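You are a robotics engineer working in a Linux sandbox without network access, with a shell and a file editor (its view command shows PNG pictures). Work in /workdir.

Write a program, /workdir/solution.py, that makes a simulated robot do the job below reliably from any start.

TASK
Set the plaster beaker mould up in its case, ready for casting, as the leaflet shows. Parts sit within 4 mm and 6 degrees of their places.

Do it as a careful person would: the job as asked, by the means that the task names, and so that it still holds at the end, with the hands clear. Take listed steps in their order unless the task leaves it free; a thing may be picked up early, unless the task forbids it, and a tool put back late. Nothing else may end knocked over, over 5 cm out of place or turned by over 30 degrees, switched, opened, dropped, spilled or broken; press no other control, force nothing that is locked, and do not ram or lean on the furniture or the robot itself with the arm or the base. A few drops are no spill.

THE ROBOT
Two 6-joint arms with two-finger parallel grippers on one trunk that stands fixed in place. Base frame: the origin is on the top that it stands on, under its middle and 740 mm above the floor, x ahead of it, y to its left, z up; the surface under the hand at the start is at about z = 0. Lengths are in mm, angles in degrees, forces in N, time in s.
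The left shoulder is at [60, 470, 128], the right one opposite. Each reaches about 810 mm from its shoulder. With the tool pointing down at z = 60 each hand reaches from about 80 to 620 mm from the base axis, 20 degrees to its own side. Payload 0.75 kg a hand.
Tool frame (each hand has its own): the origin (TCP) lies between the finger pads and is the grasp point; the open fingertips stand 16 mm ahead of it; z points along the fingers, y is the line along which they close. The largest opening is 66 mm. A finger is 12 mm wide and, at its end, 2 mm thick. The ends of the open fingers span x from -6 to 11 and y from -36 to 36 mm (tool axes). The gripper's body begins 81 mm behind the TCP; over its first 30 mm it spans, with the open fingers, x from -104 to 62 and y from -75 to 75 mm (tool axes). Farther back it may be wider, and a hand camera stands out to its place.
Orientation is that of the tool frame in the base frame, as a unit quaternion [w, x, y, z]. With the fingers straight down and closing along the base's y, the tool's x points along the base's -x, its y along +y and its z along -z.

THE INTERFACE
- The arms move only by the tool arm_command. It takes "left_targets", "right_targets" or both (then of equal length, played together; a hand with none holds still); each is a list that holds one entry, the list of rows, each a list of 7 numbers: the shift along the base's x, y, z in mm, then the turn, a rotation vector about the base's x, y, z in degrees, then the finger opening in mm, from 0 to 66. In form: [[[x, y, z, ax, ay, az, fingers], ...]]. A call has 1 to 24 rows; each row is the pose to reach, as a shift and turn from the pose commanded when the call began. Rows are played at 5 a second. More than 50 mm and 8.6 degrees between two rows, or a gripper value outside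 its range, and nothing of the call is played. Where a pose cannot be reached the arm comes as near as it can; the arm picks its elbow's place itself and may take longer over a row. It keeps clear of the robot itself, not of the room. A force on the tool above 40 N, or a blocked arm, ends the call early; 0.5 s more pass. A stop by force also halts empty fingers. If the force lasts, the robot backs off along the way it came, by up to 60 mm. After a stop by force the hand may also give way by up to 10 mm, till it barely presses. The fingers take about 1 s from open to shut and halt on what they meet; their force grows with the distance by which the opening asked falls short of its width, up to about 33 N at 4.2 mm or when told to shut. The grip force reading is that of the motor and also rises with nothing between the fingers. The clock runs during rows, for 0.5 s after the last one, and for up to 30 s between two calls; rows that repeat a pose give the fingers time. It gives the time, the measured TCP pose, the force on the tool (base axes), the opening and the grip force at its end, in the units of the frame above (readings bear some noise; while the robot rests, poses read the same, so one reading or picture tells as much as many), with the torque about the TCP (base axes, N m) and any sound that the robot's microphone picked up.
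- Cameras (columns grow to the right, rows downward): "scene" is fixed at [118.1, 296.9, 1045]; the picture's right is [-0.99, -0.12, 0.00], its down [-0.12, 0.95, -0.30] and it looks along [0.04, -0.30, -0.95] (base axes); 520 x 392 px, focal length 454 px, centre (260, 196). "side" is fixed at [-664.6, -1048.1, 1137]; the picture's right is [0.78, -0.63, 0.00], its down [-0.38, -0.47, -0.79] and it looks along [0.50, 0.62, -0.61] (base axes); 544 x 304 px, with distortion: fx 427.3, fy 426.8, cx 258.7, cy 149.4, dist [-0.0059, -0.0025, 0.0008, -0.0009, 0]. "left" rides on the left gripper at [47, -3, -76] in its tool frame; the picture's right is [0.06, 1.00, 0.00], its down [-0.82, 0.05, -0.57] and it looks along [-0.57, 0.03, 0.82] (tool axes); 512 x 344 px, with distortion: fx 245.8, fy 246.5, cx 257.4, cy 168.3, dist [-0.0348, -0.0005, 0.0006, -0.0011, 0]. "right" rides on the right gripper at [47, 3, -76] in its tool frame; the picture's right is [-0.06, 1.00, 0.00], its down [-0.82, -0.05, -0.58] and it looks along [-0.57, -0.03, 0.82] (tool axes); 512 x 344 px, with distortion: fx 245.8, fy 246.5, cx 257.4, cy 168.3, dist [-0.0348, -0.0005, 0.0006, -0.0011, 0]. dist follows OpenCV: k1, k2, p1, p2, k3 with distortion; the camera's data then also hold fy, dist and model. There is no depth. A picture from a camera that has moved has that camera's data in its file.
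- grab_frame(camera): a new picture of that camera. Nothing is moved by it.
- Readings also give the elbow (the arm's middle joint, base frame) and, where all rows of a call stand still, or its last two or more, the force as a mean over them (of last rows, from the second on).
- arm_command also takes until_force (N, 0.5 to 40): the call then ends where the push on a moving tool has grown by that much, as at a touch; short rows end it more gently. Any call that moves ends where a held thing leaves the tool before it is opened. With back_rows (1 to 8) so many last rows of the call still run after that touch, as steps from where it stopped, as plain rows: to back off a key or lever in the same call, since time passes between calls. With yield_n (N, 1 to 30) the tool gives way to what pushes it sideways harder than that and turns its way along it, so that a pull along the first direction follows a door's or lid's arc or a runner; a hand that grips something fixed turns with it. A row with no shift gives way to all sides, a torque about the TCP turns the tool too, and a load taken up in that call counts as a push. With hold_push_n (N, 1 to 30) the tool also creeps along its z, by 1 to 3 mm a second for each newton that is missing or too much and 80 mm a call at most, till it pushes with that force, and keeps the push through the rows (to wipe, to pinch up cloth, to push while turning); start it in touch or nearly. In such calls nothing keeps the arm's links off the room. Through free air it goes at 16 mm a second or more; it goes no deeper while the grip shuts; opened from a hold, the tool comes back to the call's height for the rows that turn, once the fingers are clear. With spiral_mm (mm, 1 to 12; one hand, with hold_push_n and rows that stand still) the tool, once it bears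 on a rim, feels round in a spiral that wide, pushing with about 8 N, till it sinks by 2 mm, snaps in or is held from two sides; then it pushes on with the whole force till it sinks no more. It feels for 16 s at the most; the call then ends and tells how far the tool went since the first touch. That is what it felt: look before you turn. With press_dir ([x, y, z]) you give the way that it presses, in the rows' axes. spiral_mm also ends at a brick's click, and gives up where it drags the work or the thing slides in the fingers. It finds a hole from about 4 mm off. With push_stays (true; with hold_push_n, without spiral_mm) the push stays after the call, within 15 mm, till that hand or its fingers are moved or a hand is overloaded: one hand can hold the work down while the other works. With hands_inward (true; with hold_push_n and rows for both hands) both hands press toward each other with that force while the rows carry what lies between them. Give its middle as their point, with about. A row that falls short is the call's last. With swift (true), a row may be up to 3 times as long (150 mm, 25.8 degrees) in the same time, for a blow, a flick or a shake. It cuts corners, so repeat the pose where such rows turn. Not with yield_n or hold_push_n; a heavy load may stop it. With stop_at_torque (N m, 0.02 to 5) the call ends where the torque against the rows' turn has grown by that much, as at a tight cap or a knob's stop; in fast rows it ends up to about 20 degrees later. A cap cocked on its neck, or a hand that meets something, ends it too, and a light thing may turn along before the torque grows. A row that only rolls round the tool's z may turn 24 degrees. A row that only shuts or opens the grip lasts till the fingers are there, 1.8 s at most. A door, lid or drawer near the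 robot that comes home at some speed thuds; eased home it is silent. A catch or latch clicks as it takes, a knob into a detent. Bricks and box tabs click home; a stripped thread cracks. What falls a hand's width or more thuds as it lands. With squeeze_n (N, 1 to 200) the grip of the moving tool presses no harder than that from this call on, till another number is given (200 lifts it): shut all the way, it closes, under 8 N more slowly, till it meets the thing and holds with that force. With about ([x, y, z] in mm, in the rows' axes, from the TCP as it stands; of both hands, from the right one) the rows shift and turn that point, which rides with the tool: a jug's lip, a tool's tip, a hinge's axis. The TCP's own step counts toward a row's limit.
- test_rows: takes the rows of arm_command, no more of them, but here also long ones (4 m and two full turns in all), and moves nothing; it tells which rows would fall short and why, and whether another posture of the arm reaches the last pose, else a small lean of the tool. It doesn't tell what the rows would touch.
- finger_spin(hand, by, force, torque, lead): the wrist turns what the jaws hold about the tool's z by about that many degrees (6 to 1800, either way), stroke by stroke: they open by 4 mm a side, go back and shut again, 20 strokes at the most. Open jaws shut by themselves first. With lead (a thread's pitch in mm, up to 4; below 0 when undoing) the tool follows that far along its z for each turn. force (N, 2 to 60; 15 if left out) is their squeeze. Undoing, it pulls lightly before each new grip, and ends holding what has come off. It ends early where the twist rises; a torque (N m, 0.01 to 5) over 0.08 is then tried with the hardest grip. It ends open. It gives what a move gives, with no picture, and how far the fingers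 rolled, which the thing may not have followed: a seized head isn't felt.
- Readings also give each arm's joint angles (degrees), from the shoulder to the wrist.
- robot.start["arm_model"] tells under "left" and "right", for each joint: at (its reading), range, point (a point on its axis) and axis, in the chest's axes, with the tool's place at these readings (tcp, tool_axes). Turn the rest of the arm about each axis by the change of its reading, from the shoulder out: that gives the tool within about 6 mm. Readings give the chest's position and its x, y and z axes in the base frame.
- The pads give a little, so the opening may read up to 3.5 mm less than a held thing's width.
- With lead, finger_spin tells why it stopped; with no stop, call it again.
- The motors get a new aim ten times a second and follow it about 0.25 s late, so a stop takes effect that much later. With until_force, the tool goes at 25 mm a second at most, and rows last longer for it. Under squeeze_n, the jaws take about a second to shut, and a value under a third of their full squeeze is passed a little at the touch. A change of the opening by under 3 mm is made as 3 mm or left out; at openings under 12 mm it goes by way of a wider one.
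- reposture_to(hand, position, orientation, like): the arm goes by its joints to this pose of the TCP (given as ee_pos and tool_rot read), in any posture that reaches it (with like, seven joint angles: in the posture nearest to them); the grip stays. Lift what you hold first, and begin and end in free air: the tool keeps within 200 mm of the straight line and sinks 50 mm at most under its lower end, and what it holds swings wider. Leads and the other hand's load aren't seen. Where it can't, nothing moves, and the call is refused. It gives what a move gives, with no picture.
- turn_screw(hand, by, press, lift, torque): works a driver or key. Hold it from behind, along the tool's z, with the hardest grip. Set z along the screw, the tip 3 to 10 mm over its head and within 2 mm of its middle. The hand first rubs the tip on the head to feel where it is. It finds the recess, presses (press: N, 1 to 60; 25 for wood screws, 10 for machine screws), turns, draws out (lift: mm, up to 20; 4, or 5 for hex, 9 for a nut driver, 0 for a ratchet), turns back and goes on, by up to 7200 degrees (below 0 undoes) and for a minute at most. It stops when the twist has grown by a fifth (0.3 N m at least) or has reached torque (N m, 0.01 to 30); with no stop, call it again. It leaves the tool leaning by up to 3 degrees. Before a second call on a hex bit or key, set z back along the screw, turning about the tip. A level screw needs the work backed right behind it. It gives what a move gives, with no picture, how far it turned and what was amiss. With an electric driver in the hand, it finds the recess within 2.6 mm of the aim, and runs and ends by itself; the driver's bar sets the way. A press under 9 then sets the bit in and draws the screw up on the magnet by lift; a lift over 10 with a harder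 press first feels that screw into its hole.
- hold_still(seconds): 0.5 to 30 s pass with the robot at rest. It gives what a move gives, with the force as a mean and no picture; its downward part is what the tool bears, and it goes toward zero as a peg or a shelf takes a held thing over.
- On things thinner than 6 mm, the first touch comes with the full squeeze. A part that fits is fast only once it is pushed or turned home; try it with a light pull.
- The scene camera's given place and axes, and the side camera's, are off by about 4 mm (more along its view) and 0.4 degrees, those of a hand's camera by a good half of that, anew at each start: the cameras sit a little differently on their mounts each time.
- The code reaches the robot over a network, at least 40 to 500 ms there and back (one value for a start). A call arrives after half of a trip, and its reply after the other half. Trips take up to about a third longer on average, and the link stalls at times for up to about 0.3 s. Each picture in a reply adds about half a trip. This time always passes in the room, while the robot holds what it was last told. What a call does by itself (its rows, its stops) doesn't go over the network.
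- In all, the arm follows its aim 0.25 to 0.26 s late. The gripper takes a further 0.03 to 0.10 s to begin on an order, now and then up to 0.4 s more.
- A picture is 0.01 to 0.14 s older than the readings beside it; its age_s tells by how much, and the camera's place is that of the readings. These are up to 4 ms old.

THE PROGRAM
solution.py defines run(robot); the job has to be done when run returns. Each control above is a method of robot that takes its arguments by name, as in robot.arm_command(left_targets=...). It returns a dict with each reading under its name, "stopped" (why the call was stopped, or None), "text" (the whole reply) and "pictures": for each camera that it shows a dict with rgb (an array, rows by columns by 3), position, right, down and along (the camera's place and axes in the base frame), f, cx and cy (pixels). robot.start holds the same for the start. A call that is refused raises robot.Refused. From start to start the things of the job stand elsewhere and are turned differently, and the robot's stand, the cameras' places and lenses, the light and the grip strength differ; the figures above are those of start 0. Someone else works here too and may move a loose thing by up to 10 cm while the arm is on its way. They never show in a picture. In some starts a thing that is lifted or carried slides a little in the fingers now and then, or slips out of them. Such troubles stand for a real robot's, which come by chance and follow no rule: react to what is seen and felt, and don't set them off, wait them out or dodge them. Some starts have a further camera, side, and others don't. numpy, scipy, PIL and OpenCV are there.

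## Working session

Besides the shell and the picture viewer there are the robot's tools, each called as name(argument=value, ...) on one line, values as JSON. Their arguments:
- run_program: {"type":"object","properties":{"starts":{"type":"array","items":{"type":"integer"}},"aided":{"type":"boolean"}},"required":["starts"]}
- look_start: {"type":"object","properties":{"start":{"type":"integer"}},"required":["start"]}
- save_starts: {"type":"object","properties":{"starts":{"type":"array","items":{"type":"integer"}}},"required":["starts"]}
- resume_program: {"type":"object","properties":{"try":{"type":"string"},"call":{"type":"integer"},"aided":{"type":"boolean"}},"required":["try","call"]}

Start 0 reads:
time: 0.0
left_ee_pos: [344.5, 83.8, 230.3]
left_tool_rot: [-0.004, 0.0, 1.0, 0.006]
left_force: [-0.1, 0.2, -0.3]
left_ft_torque: [0.03, 0.02, -0.02]
left_width: 65.9
left_finger_force: 0.2
left_joint angles: [53.6, 27.0, 0.0, 51.2, 0.0, 102.8, 53.6]
left_elbow: [171.9, 318.0, 368.0]
right_ee_pos: [322.3, -146.8, 232.6]
right_tool_rot: [-0.002, -0.001, 1.0, -0.004]
right_force: [-0.4, -0.2, -0.7]
right_ft_torque: [-0.02, 0.06, 0.02]
right_width: 65.9
right_finger_force: 0.0
right_joint angles: [51.0, 11.7, 0.0, 74.0, 0.0, 94.9, 50.8]
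right_elbow: [135.0, -378.0, 409.7]
chest position: [-0.0, -0.1, 128.0]
chest axes: [[1.0, 0.0001, 0.0], [-0.0001, 1.0, 0.0], [0.0, 0.0, 1.0]]
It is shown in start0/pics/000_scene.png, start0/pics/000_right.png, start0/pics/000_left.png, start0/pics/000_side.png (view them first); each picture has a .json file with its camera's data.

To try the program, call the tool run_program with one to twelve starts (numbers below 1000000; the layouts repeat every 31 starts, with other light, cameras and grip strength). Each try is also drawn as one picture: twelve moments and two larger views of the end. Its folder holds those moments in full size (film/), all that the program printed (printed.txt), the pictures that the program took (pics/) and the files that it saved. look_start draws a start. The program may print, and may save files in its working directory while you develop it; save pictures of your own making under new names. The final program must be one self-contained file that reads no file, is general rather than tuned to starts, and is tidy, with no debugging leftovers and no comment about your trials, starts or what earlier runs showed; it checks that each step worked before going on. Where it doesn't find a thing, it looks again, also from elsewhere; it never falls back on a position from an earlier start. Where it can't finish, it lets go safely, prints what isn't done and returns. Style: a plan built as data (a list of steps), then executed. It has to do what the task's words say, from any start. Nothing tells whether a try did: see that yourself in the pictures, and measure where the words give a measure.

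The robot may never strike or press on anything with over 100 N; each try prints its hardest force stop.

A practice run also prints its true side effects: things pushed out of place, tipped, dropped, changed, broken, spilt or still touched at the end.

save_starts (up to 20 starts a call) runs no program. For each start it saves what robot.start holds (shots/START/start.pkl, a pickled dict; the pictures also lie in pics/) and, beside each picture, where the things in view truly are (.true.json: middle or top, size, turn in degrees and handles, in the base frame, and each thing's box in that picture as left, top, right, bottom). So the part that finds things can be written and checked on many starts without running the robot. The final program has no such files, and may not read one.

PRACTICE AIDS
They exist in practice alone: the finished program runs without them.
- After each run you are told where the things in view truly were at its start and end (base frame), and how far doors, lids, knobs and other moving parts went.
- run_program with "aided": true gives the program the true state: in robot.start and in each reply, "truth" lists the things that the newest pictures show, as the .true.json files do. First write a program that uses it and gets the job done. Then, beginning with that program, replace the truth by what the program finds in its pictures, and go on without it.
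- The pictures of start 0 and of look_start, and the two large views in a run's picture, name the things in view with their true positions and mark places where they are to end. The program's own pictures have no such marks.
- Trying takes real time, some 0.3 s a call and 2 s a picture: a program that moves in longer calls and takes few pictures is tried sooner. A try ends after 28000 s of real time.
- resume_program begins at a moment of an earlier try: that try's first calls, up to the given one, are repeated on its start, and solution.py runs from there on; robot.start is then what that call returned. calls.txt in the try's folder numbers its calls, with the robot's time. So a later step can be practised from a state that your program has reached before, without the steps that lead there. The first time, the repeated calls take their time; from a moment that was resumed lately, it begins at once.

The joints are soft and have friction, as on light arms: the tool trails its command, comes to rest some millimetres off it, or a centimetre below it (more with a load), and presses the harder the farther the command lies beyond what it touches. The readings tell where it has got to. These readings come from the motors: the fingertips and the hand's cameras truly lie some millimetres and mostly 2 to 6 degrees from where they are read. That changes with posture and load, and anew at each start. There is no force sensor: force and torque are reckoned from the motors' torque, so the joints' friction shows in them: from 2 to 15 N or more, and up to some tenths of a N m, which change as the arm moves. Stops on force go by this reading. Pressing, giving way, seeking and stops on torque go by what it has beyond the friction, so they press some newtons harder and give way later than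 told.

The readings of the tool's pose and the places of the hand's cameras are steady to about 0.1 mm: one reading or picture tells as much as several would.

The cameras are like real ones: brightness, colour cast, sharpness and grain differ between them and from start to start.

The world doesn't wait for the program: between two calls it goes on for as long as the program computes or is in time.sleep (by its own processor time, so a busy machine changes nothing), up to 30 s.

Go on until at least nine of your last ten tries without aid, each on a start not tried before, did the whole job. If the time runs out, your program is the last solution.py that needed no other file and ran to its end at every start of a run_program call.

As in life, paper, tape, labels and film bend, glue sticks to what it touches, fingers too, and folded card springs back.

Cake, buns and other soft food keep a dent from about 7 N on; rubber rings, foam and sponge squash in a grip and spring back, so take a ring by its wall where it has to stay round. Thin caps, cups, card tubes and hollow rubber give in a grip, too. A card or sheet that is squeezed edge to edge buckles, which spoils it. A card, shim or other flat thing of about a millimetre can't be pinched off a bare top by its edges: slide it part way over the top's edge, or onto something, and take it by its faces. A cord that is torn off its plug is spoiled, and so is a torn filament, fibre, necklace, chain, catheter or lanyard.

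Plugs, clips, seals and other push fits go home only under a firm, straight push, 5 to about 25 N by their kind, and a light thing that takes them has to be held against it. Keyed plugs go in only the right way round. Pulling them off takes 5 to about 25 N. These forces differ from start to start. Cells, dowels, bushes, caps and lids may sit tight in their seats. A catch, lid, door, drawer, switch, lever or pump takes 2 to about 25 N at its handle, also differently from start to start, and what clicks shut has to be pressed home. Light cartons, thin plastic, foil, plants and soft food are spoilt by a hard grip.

```bash
cd /workdir; ls -laR . | head -50; for f in start0/pics/*.json; do echo $f; cat $f; echo; done; nproc; python3 -V
```

```text
.:
total 16
drwxr-xr-x  4 agent agent 4096 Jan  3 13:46 .
drwxr-xr-x 22 root  root  4096 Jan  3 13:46 ..
drwxr-xr-x  2 agent agent 4096 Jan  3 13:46 pics
drwxr-xr-x  3 agent agent 4096 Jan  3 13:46 start0

./pics:
total 8
drwxr-xr-x 2 agent agent 4096 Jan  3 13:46 .
drwxr-xr-x 4 agent agent 4096 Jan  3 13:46 ..

./start0:
total 12
drwxr-xr-x 3 agent agent 4096 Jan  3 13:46 .
drwxr-xr-x 4 agent agent 4096 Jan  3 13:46 ..
drwxr-xr-x 2 agent agent 4096 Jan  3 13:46 pics

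./start0/pics:
total 1048
drwxr-xr-x 2 agent agent   4096 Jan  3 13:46 .
drwxr-xr-x 3 agent agent   4096 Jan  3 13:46 ..
-rw-r--r-- 1 agent agent    274 Jan  1  1970 000_left.json
-rw-r--r-- 1 agent agent 263186 Jan  1  1970 000_left.png
-rw-r--r-- 1 agent agent    277 Jan  1  1970 000_right.json
-rw-r--r-- 1 agent agent 254095 Jan  1  1970 000_right.png
-rw-r--r-- 1 agent agent    197 Jan  1  1970 000_scene.json
-rw-r--r-- 1 agent agent 287588 Jan  1  1970 000_scene.png
-rw-r--r-- 1 agent agent    278 Jan  1  1970 000_side.json
-rw-r--r-- 1 agent agent 230725 Jan  1  1970 000_side.png
start0/pics/000_left.json
{"position": [296.7, 80.5, 307.3], "right": [-0.0596, 0.9982, 0.0126], "down": [0.8221, 0.0418, 0.5678], "along": [0.5662, 0.0442, -0.8231], "f": 245.8, "cx": 257.4, "cy": 168.3, "fy": 246.5, "dist": [-0.0348, -0.0005, 0.0006, -0.0011, 0], "model": "radial", "age_s": 0.029}
start0/pics/000_right.json
{"position": [275.2, -145.1, 309.5], "right": [0.058, 0.9983, -0.0094], "down": [0.8202, -0.0423, 0.5705], "along": [0.5691, -0.0407, -0.8213], "f": 245.8, "cx": 257.4, "cy": 168.3, "fy": 246.5, "dist": [-0.0348, -0.0005, 0.0006, -0.0011, 0], "model": "radial", "age_s": 0.022}
start0/pics/000_scene.json
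{"position": [118.1, 296.9, 1045.0], "right": [-0.9922, -0.1249, 0.0], "down": [-0.1192, 0.9469, -0.2985], "along": [0.0373, -0.2962, -0.9544], "f": 453.5, "cx": 260.0, "cy": 196.0, "age_s": 0.047}
start0/pics/000_side.json
{"position": [-664.6, -1048.1, 1137.0], "right": [0.7778, -0.6285, 0.0], "down": [-0.3825, -0.4733, -0.7935], "along": [0.4987, 0.6172, -0.6085], "f": 427.3, "cx": 258.7, "cy": 149.4, "fy": 426.8, "dist": [-0.0059, -0.0025, 0.0008, -0.0009, 0], "model": "radial", "age_s": 0.02}
2
Python 3.13.15
```

View /workdir/start0/pics/000_scene.png

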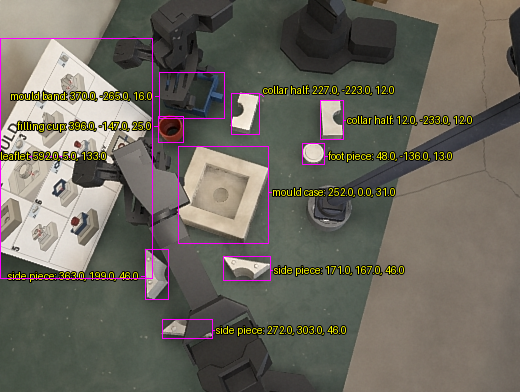

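View /workdir/start0/pics/000_right.png

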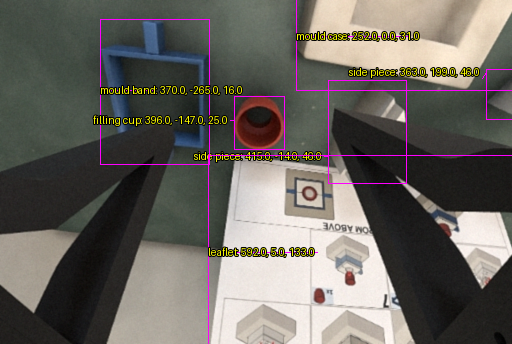

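View /workdir/start0/pics/000_left.png

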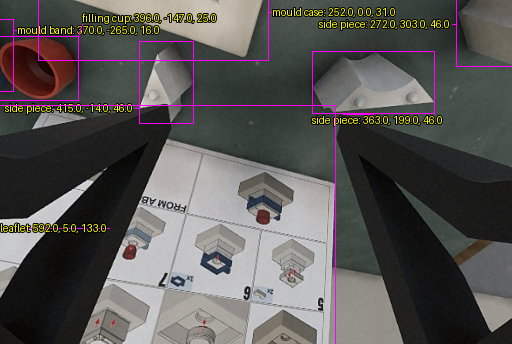

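View /workdir/start0/pics/000_side.png

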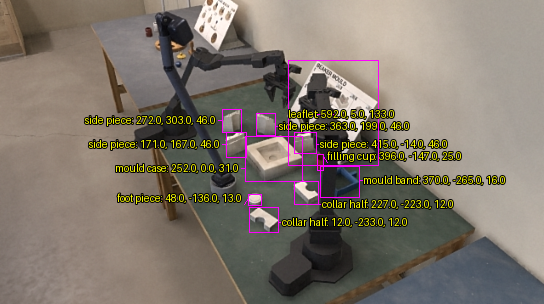

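save_starts(starts=[0,1,2,3,4,5,6,7,8,9,10,11,12,13,14,15,16,17,18,19])

```text
shots/0: start.pkl, pics/000_scene.true.json, pics/000_right.true.json, pics/000_left.true.json, pics/000_side.true.json
shots/1: start.pkl, pics/000_scene.true.json, pics/000_right.true.json, pics/000_left.true.json, pics/000_side.true.json
shots/2: start.pkl, pics/000_scene.true.json, pics/000_right.true.json, pics/000_left.true.json, pics/000_side.true.json
shots/3: start.pkl, pics/000_scene.true.json, pics/000_right.true.json, pics/000_left.true.json, pics/000_side.true.json
shots/4: start.pkl, pics/000_scene.true.json, pics/000_right.true.json, pics/000_left.true.json, pics/000_side.true.json
shots/5: start.pkl, pics/000_scene.true.json, pics/000_right.true.json, pics/000_left.true.json, pics/000_side.true.json
shots/6: start.pkl, pics/000_scene.true.json, pics/000_right.true.json, pics/000_left.true.json, pics/000_side.true.json
shots/7: start.pkl, pics/000_scene.true.json, pics/000_right.true.json, pics/000_left.true.json, pics/000_side.true.json
shots/8: start.pkl, pics/000_scene.true.json, pics/000_right.true.json, pics/000_left.true.json, pics/000_side.true.json
shots/9: start.pkl, pics/000_scene.true.json, pics/000_right.true.json, pics/000_left.true.json, pics/000_side.true.json
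shots/10: start.pkl, pics/000_scene.true.json, pics/000_right.true.json, pics/000_left.true.json, pics/000_side.true.json
shots/11: start.pkl, pics/000_scene.true.json, pics/000_right.true.json, pics/000_left.true.json, pics/000_side.true.json
shots/12: start.pkl, pics/000_scene.true.json, pics/000_right.true.json, pics/000_left.true.json, pics/000_side.true.json
shots/13: start.pkl, pics/000_scene.true.json, pics/000_right.true.json, pics/000_left.true.json, pics/000_side.true.json
shots/14: start.pkl, pics/000_scene.true.json, pics/000_right.true.json, pics/000_left.true.json, pics/000_side.true.json
shots/15: start.pkl, pics/000_scene.true.json, pics/000_right.true.json, pics/000_left.true.json, pics/000_side.true.json
shots/16: start.pkl, pics/000_scene.true.json, pics/000_right.true.json, pics/000_left.true.json, pics/000_side.true.json
shots/17: start.pkl, pics/000_scene.true.json, pics/000_right.true.json, pics/000_left.true.json, pics/000_side.true.json
shots/18: start.pkl, pics/000_scene.true.json, pics/000_right.true.json, pics/000_left.true.json, pics/000_side.true.json
shots/19: start.pkl, pics/000_scene.true.json, pics/000_right.true.json, pics/000_left.true.json, pics/000_side.true.json
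```

save_starts(starts=[20,21,22,23,24,25,26,27,28,29,30,31,32,33,34,35,36,37,38,39])

```text
shots/20: start.pkl, pics/000_scene.true.json, pics/000_right.true.json, pics/000_left.true.json, pics/000_side.true.json
shots/21: start.pkl, pics/000_scene.true.json, pics/000_right.true.json, pics/000_left.true.json, pics/000_side.true.json
shots/22: start.pkl, pics/000_scene.true.json, pics/000_right.true.json, pics/000_left.true.json, pics/000_side.true.json
shots/23: start.pkl, pics/000_scene.true.json, pics/000_right.true.json, pics/000_left.true.json, pics/000_side.true.json
shots/24: start.pkl, pics/000_scene.true.json, pics/000_right.true.json, pics/000_left.true.json, pics/000_side.true.json
shots/25: start.pkl, pics/000_scene.true.json, pics/000_right.true.json, pics/000_left.true.json, pics/000_side.true.json
shots/26: start.pkl, pics/000_scene.true.json, pics/000_right.true.json, pics/000_left.true.json, pics/000_side.true.json
shots/27: start.pkl, pics/000_scene.true.json, pics/000_right.true.json, pics/000_left.true.json, pics/000_side.true.json
shots/28: start.pkl, pics/000_scene.true.json, pics/000_right.true.json, pics/000_left.true.json, pics/000_side.true.json
shots/29: start.pkl, pics/000_scene.true.json, pics/000_right.true.json, pics/000_left.true.json, pics/000_side.true.json
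shots/30: start.pkl, pics/000_scene.true.json, pics/000_right.true.json, pics/000_left.true.json, pics/000_side.true.json
shots/31: start.pkl, pics/000_scene.true.json, pics/000_right.true.json, pics/000_left.true.json, pics/000_side.true.json
shots/32: start.pkl, pics/000_scene.true.json, pics/000_right.true.json, pics/000_left.true.json, pics/000_side.true.json
shots/33: start.pkl, pics/000_scene.true.json, pics/000_right.true.json, pics/000_left.true.json, pics/000_side.true.json
shots/34: start.pkl, pics/000_scene.true.json, pics/000_right.true.json, pics/000_left.true.json, pics/000_side.true.json
shots/35: start.pkl, pics/000_scene.true.json, pics/000_right.true.json, pics/000_left.true.json, pics/000_side.true.json
shots/36: start.pkl, pics/000_scene.true.json, pics/000_right.true.json, pics/000_left.true.json, pics/000_side.true.json
shots/37: start.pkl, pics/000_scene.true.json, pics/000_right.true.json, pics/000_left.true.json, pics/000_side.true.json
shots/38: start.pkl, pics/000_scene.true.json, pics/000_right.true.json, pics/000_left.true.json, pics/000_side.true.json
shots/39: start.pkl, pics/000_scene.true.json, pics/000_right.true.json, pics/000_left.true.json, pics/000_side.true.json
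```

```bash
cd /workdir; ls -R shots/0; cat shots/0/pics/000_scene.true.json; echo; python3 -c "
import pickle
s=pickle.load(open('shots/0/start.pkl','rb'))
for k,v in s.items():
    if k=='pictures':
        for c,p in v.items(): print(c,{a:(b.shape if a=='rgb' else b) for a,b in p.items()})
    else: print(k,':',v)
"; pip list 2>/dev/null
```

```text
shots/0:
pics
start.pkl

shots/0/pics:
000_left.json
000_left.png
000_left.true.json
000_right.json
000_right.png
000_right.true.json
000_scene.json
000_scene.png
000_scene.true.json
000_side.json
000_side.png
000_side.true.json
{"time_s": 0.0, "things": [{"name": "foot piece", "centre": [48.0, -136.0, 13.0], "size": [50.0, 50.0, 26.0], "yaw": -174.0, "tilt": 0, "foot_top_z": [0.0, 26.0], "box": [302, 143, 324, 164]}, {"name": "side piece", "centre": [272.0, 303.0, 46.0], "size": [103.0, 33.0, 91.0], "yaw": -177.0, "tilt": 0, "foot_top_z": [0.0, 91.0], "box": [162, 319, 212, 338]}, {"name": "side piece", "centre": [363.0, 199.0, 46.0], "size": [103.0, 33.0, 91.0], "yaw": 104.0, "tilt": 0, "foot_top_z": [0.0, 91.0], "box": [145, 249, 168, 299]}, {"name": "side piece", "centre": [415.0, -14.0, 46.0], "size": [103.0, 33.0, 91.0], "yaw": -23.0, "tilt": 0, "foot_top_z": [0.0, 91.0]}, {"name": "side piece", "centre": [171.0, 167.0, 46.0], "size": [103.0, 33.0, 91.0], "yaw": -2.0, "tilt": 0, "foot_top_z": [0.0, 91.0], "box": [223, 256, 270, 280]}, {"name": "collar half", "centre": [227.0, -223.0, 12.0], "size": [95.0, 47.0, 24.0], "yaw": -97.0, "tilt": 0, "foot_top_z": [0.0, 24.0], "box": [231, 93, 259, 134]}, {"name": "collar half", "centre": [12.0, -233.0, 12.0], "size": [95.0, 47.0, 24.0], "yaw": 98.0, "tilt": 0, "foot_top_z": [0.0, 24.0], "box": [320, 100, 343, 139]}, {"name": "mould band", "centre": [370.0, -265.0, 16.0],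 "size": [168.0, 108.0, 32.0], "yaw": 171.0, "tilt": 0, "foot_top_z": [0.0, 32.0], "box": [159, 72, 224, 118]}, {"name": "filling cup", "centre": [396.0, -147.0, 25.0], "size": [57.0, 57.0, 50.0], "yaw": -105.0, "tilt": 0, "foot_top_z": [0.0, 50.0], "box": [158, 116, 183, 142]}, {"name": "mould case", "centre": [252.0, 0.0, 31.0], "size": [176.0, 176.0, 62.0], "yaw": -101.0, "tilt": 0, "foot_top_z": [0.0, 62.0], "box": [178, 146, 268, 243]}, {"name": "leaflet", "centre": [592.0, 5.0, 133.0], "size": [420.0, 193.0, 265.0], "yaw": -101.0, "tilt": 0, "foot_top_z": [0.0, 265.0], "box": [0, 38, 152, 278]}]}
stopped : None
text : time: 0.0
left_ee_pos: [344.5, 83.8, 230.3]
left_tool_rot: [-0.004, 0.0, 1.0, 0.006]
left_force: [-0.1, 0.2, -0.3]
left_ft_torque: [0.03, 0.02, -0.02]
left_width: 65.9
left_finger_force: 0.2
left_joint angles: [53.6, 27.0, 0.0, 51.2, 0.0, 102.8, 53.6]
left_elbow: [171.9, 318.0, 368.0]
right_ee_pos: [322.3, -146.8, 232.6]
right_tool_rot: [-0.002, -0.001, 1.0, -0.004]
right_force: [-0.4, -0.2, -0.7]
right_ft_torque: [-0.02, 0.06, 0.02]
right_width: 65.9
right_finger_force: 0.0
right_joint angles: [51.0, 11.7, 0.0, 74.0, 0.0, 94.9, 50.8]
right_elbow: [135.0, -378.0, 409.7]
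chest position: [-0.0, -0.1, 128.0]
chest axes: [[1.0, 0.0001, 0.0], [-0.0001, 1.0, 0.0], [0.0, 0.0, 1.0]]
time : 0.0
left_ee_pos : [344.5, 83.8, 230.3]
left_tool_rot : [-0.004, 0.0, 1.0, 0.006]
left_force : [-0.1, 0.2, -0.3]
left_ft_torque : [0.03, 0.02, -0.02]
left_width : 65.9
left_finger_force : 0.2
left_joint angles : [53.6, 27.0, 0.0, 51.2, 0.0, 102.8, 53.6]
left_elbow : [171.9, 318.0, 368.0]
right_ee_pos : [322.3, -146.8, 232.6]
right_tool_rot : [-0.002, -0.001, 1.0, -0.004]
right_force : [-0.4, -0.2, -0.7]
right_ft_torque : [-0.02, 0.06, 0.02]
right_width : 65.9
right_finger_force : 0.0
right_joint angles : [51.0, 11.7, 0.0, 74.0, 0.0, 94.9, 50.8]
right_elbow : [135.0, -378.0, 409.7]
chest position : [-0.0, -0.1, 128.0]
chest axes : [[1.0, 0.0001, 0.0], [-0.0001, 1.0, 0.0], [0.0, 0.0, 1.0]]
scene {'position': array([ 118.1,  296.9, 1045. ]), 'right': array([-0.9922, -0.1249,  0.    ]), 'down': array([-0.1192,  0.9469, -0.2985]), 'along': array([ 0.0373, -0.2962, -0.9544]), 'f': 453.5, 'cx': 260.0, 'cy': 196.0, 'age_s': 0.047, 'rgb': (392, 520, 3)}
right {'position': array([ 275.2, -145.1,  309.5]), 'right': array([ 0.058 ,  0.9983, -0.0094]), 'down': array([ 0.8202, -0.0423,  0.5705]), 'along': array([ 0.5691, -0.0407, -0.8213]), 'f': 245.8, 'cx': 257.4, 'cy': 168.3, 'fy': 246.5, 'dist': array([-0.0348, -0.0005,  0.0006, -0.0011,  0.    ]), 'model': 'radial', 'age_s': 0.022, 'rgb': (344, 512, 3)}
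left {'position': array([296.7,  80.5, 307.3]), 'right': array([-0.0596,  0.9982,  0.0126]), 'down': array([0.8221, 0.0418, 0.5678]), 'along': array([ 0.5662,  0.0442, -0.8231]), 'f': 245.8, 'cx': 257.4, 'cy': 168.3, 'fy': 246.5, 'dist': array([-0.0348, -0.0005,  0.0006, -0.0011,  0.    ]), 'model': 'radial', 'age_s': 0.029, 'rgb': (344, 512, 3)}
side {'position': array([ -664.6, -1048.1,  1137. ]), 'right': array([ 0.7778, -0.6285,  0.    ]), 'down': array([-0.3825, -0.4733, -0.7935]), 'along': array([ 0.4987,  0.6172, -0.6085]), 'f': 427.3, 'cx': 258.7, 'cy': 149.4, 'fy': 426.8, 'dist': array([-0.0059, -0.0025,  0.0008, -0.0009,  0.    ]), 'model': 'radial', 'age_s': 0.02, 'rgb': (304, 544, 3)}
arm_model : {'left': {'at': [53.63, 26.96, 0.0, 51.17, 0.02, 102.77, 53.57], 'range': [[-175.0, 175.0], [-104.0, 70.0], [0.0, 0.0], [2.0, 178.0], [-175.0, 175.0], [-105.0, 126.0], [-175.0, 175.0]], 'point': [[60.0, 470.0, -48.0], [60.0, 470.0, 0.0], [60.0, 470.0, 0.0], [172.1, 317.7, 240.4], [288.2, 160.1, 281.6], [346.2, 81.3, 302.2], [345.2, 82.6, 197.4]], 'axis': [[0.0, 0.0, -1.0], [0.8052, 0.593, 0.0], [0.0, 0.0, 0.0], [0.8052, 0.593, 0.0], [-0.5803, 0.788, -0.2057], [0.8053, 0.5929, -0.0004], [0.0096, -0.0124, 0.9999]], 'slides': [False, False, False, False, False, False, False], 'tcp': [344.4, 83.8, 102.4], 'tool_axes': [[-1.0, 0.0004, 0.0089], [0.0005, 0.9999, 0.0124], [-0.0088, 0.0124, -0.9999]]}, 'right': {'at': [50.97, 11.67, 0.0, 74.0, -0.05, 94.94, 50.84], 'range': [[-175.0, 175.0], [-104.0, 70.0], [0.0, 0.0], [2.0, 178.0], [-175.0, 175.0], [-105.0, 126.0], [-175.0, 175.0]], 'point': [[60.0, -470.0, -48.0], [60.0, -470.0, 0.0], [60.0, -470.0, 0.0], [134.9, -377.6, 281.8], [260.5, -222.6, 296.9], [323.3, -145.2, 304.5], [322.7, -146.1, 199.7]], 'axis': [[0.0, 0.0, 1.0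], [-0.7768, 0.6298, 0.0], [0.0, 0.0, 0.0], [-0.7768, 0.6298, 0.0], [0.628, 0.7746, 0.0756], [-0.7767, 0.6298, -0.0008], [-0.006, -0.0087, -0.9999]], 'slides': [False, False, False, False, False, False, False], 'tcp': [322.2, -146.9, 104.7], 'tool_axes': [[-1.0, -0.0014, 0.0052], [-0.0015, 1.0, -0.0087], [-0.0052, -0.0087, -0.9999]]}}
```

```bash
cd /workdir; mkdir -p w; python3 -c "
import cv2, numpy as np
print(cv2.__version__, np.__version__)
import scipy; print(scipy.__version__)
def up(p,s): 
    im=cv2.imread(p); return cv2.resize(im,None,fx=s,fy=s,interpolation=cv2.INTER_CUBIC)
cv2.imwrite('w/a.png',up('shots/0/pics/000_scene.png',3))
ims=[cv2.imread(f'shots/{i}/pics/000_scene.png') for i in range(1,13)]
print([i.shape for i in ims])
ims=[cv2.resize(i,(520,392)) for i in ims]
cv2.imwrite('w/b.png',np.vstack([np.hstack(ims[r*3:r*3+3]) for r in range(4)]))
"; which gcc g++ cc; python3 -c "import numba" ; python3 -c "import matplotlib"; python3 -c "import torch"; python3 -c "import sklearn"; free -g
```

```text
4.12.0 2.3.5
1.16.1
[(392, 520, 3), (392, 520, 3), (392, 520, 3), (392, 520, 3), (392, 520, 3), (392, 520, 3), (392, 520, 3), (392, 520, 3), (392, 520, 3), (392, 520, 3), (392, 520, 3), (392, 520, 3)]
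               total        used        free      shared  buff/cache   available
Mem:               3           0           3           0           0           3
Swap:              0           0           0which: no gcc in (/usr/local/sbin:/usr/local/bin:/usr/sbin:/usr/bin:/sbin:/bin)
which: no g++ in (/usr/local/sbin:/usr/local/bin:/usr/sbin:/usr/bin:/sbin:/bin)
which: no cc in (/usr/local/sbin:/usr/local/bin:/usr/sbin:/usr/bin:/sbin:/bin)
Traceback (most recent call last):
  File "<string>", line 1, in <module>
    import numba
ModuleNotFoundError: No module named 'numba'
Traceback (most recent call last):
  File "<string>", line 1, in <module>
    import matplotlib
ModuleNotFoundError: No module named 'matplotlib'
Traceback (most recent call last):
  File "<string>", line 1, in <module>
    import torch
ModuleNotFoundError: No module named 'torch'
Traceback (most recent call last):
  File "<string>", line 1, in <module>
    import sklearn
ModuleNotFoundError: No module named 'sklearn'
```

View /workdir/w/a.png

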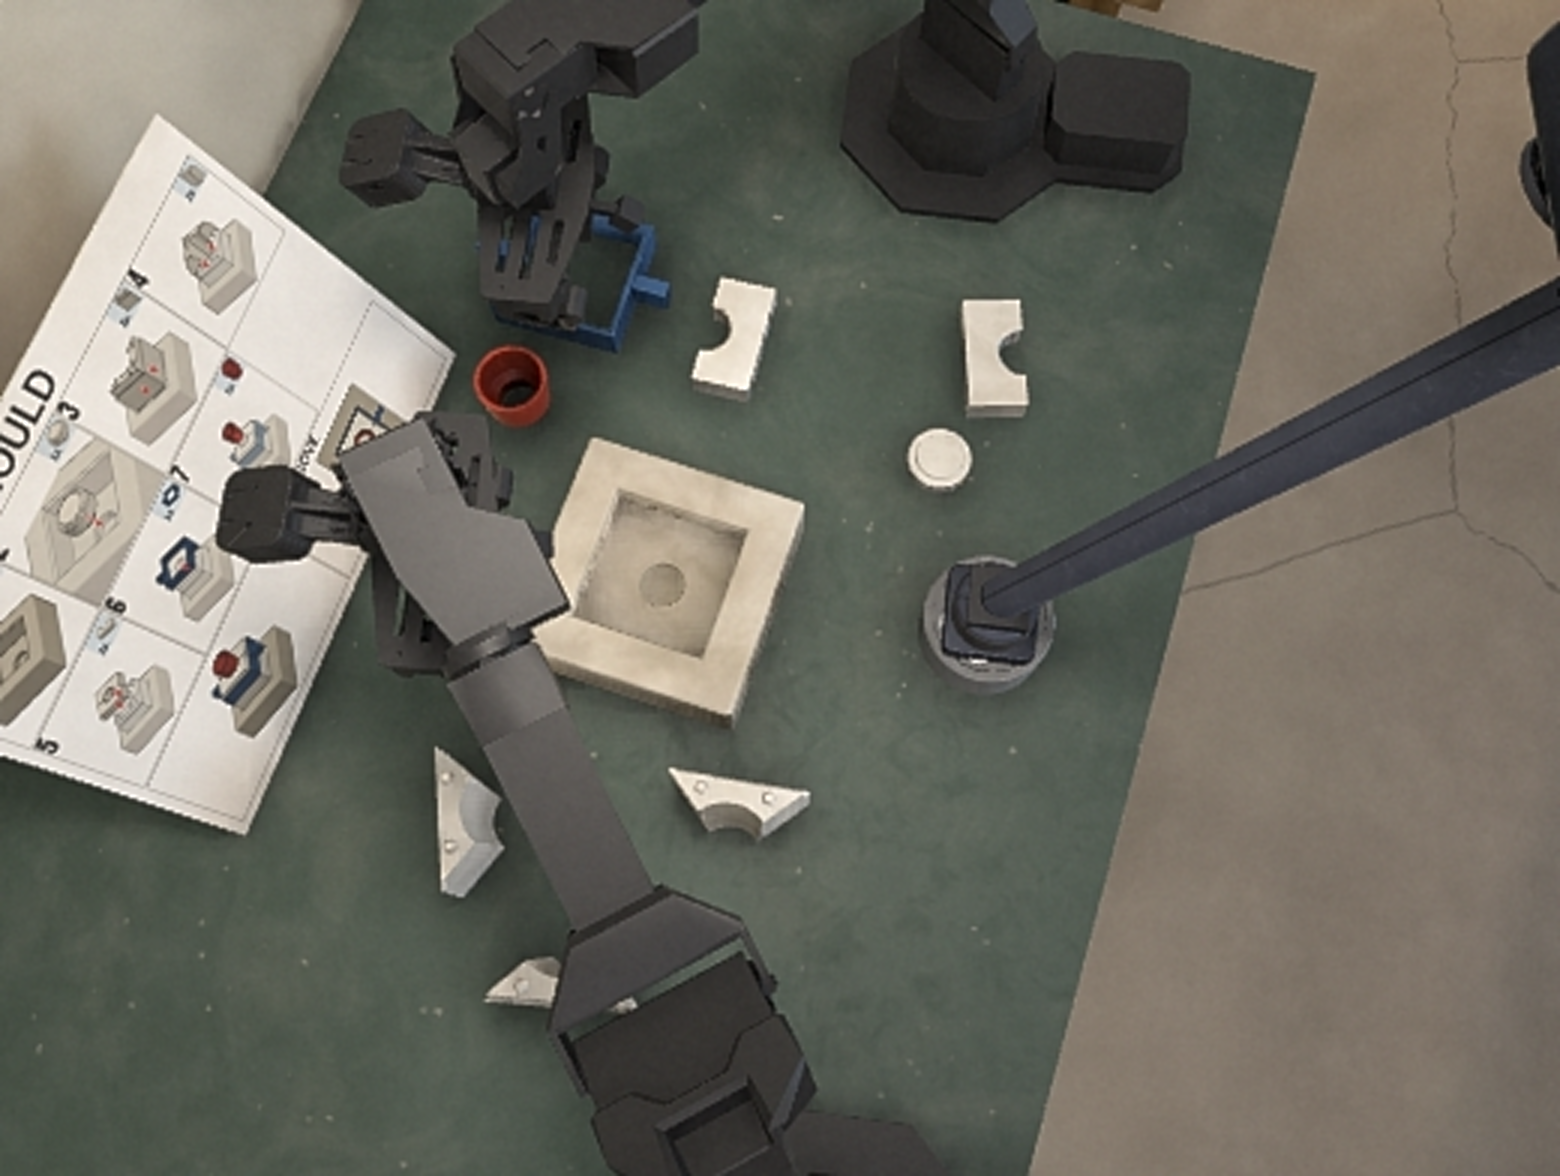

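View /workdir/w/b.png

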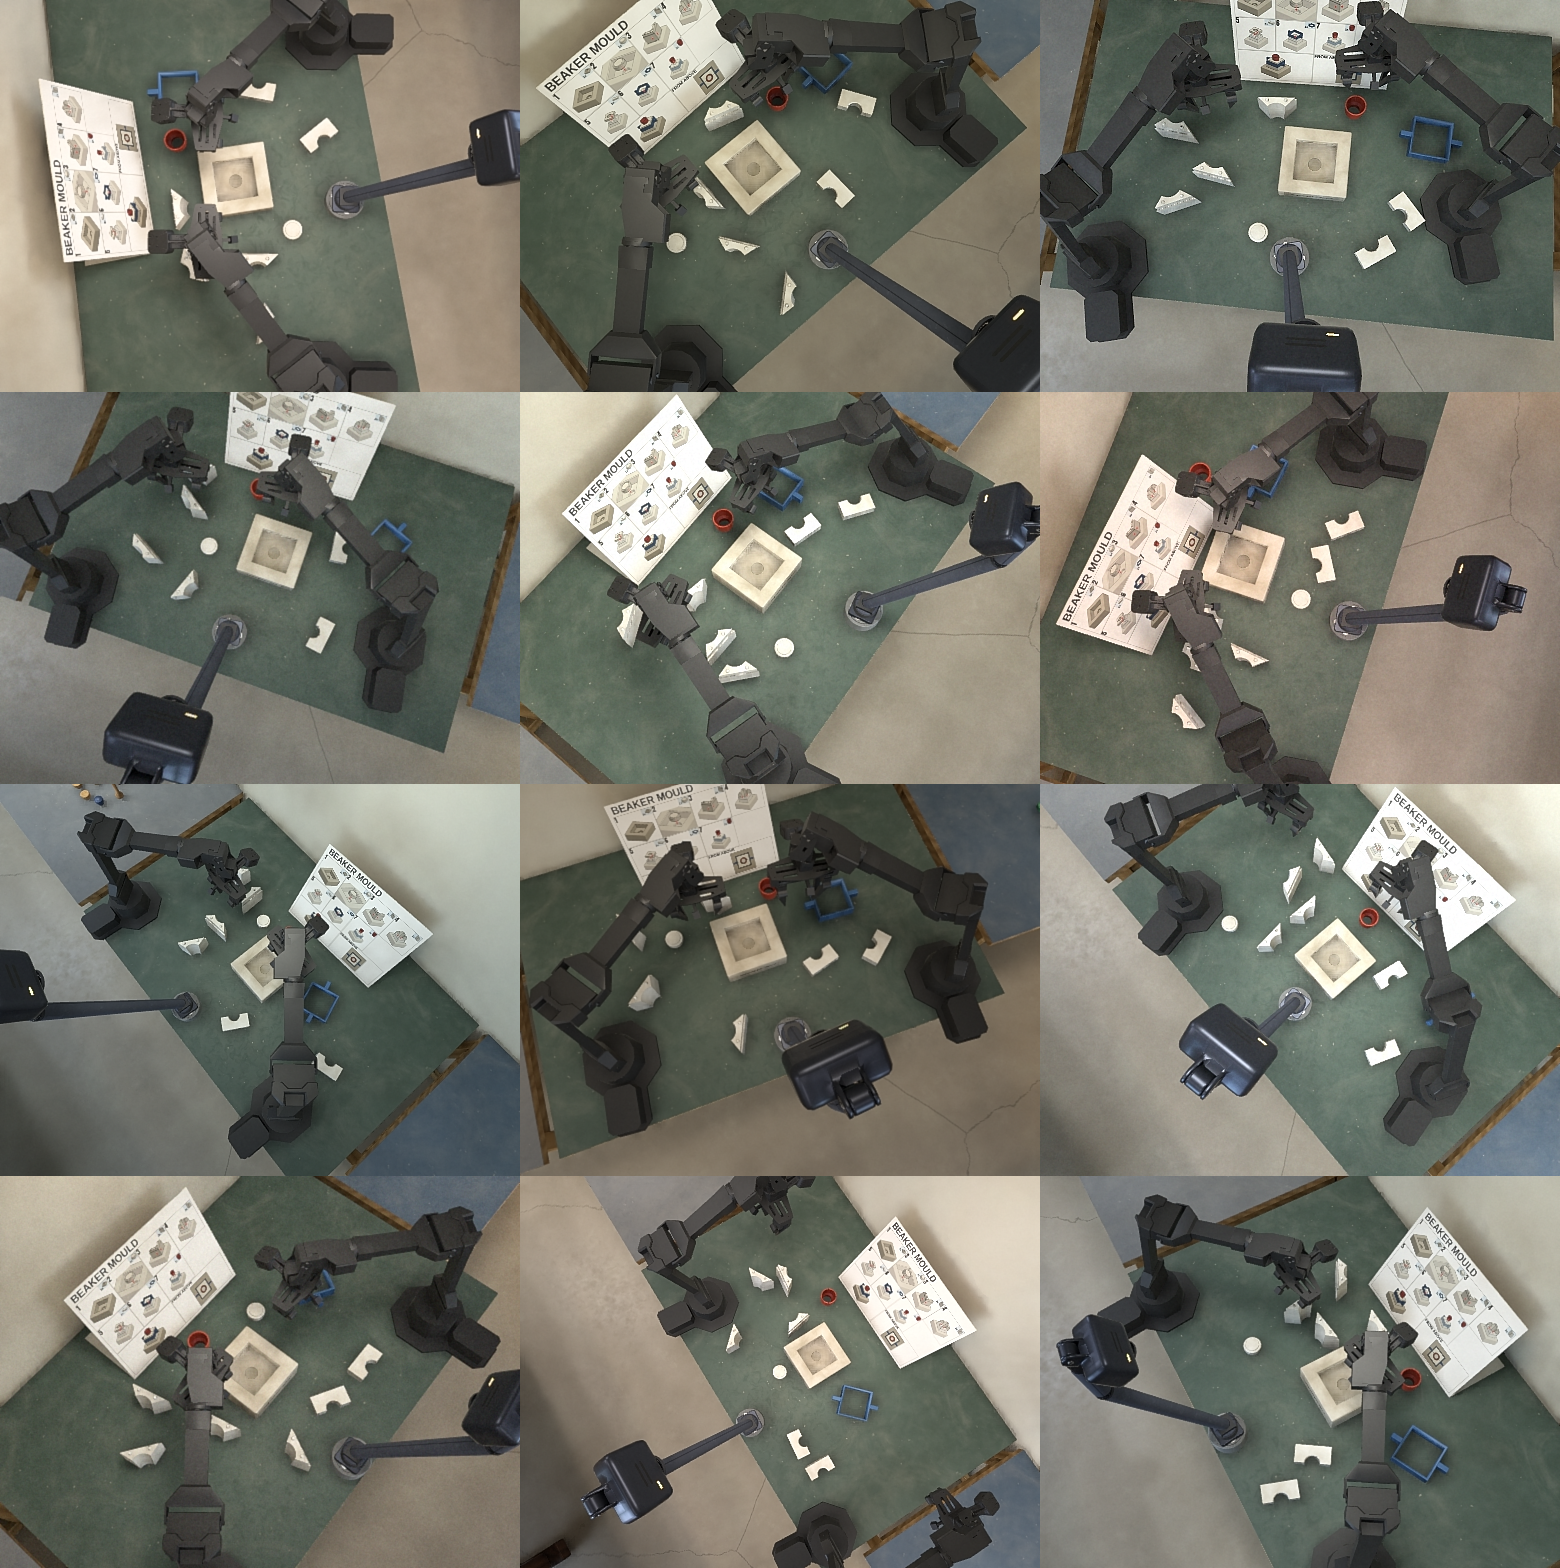

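```bash
cd /workdir; cat > w/tab.py <<'E'
import json,pickle,glob,numpy as np
for i in range(40):
    th={}
    for c in ['scene','left','right','side']:
        try: t=json.load(open(f'shots/{i}/pics/000_{c}.true.json'))
        except: continue
        for x in t['things']: th[(x['name'],tuple(x['centre']))]=x
    s=pickle.load(open(f'shots/{i}/start.pkl','rb'))
    print(i,'cams',[k for k in ['scene','left','right','side'] if k in s or k in s.get('pictures',{})],'scene',s['scene']['position'],s['scene']['f'],'L',s['left_ee_pos'],'R',s['right_ee_pos'],s['arm_model']['left']['point'][1],s['arm_model']['right']['point'][1],s['chest position'])
    print('   ',' | '.join(f"{k[0][:6]} {int(x['centre'][0])},{int(x['centre'][1])} y{int(x['yaw'])}" for k,x in sorted(th.items())))
    print('   ',sorted(set((k[0][:7],tuple(int(a) for a in x['size']),x['tilt'],x['foot_top_z'][0]) for k,x in th.items())))
E
python3 w/tab.py
```

```text
Traceback (most recent call last):
  File "/workdir/w/tab.py", line 9, in <module>
    print(i,'cams',[k for k in ['scene','left','right','side'] if k in s or k in s.get('pictures',{})],'scene',s['scene']['position'],s['scene']['f'],'L',s['left_ee_pos'],'R',s['right_ee_pos'],s['arm_model']['left']['point'][1],s['arm_model']['right']['point'][1],s['chest position'])
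                                                                                                               ~^^^^^^^^^
KeyError: 'scene'
```

look_start(start=3)

```text
time: 0.0
left_ee_pos: [336.3, 111.5, 267.6]
left_tool_rot: [-0.004, 0.0, 1.0, 0.005]
left_force: [-0.5, 0.1, 0.4]
left_ft_torque: [0.02, 0.0, -0.03]
left_width: 66.1
left_finger_force: 0.1
left_joint angles: [52.4, 21.9, 0.0, 52.0, 0.1, 106.9, 52.3]
left_elbow: [161.7, 338.0, 384.0]
right_ee_pos: [352.4, -225.5, 232.4]
right_tool_rot: [-0.004, -0.001, 1.0, -0.004]
right_force: [-0.3, 0.8, 0.0]
right_ft_torque: [0.04, -0.04, -0.02]
right_width: 66.1
right_finger_force: 0.0
right_joint angles: [39.9, 4.7, 0.0, 83.5, -0.1, 92.6, 39.8]
right_elbow: [124.0, -415.9, 422.0]
chest position: [-0.1, 0.2, 127.9]
chest axes: [[1.0, 0.0003, 0.0], [-0.0003, 1.0, 0.0], [0.0, 0.0, 1.0]]
pictures: runs/003_start3/pics/000_scene.png, runs/003_start3/pics/000_right.png, runs/003_start3/pics/000_left.png, runs/003_start3/pics/000_side.png
```

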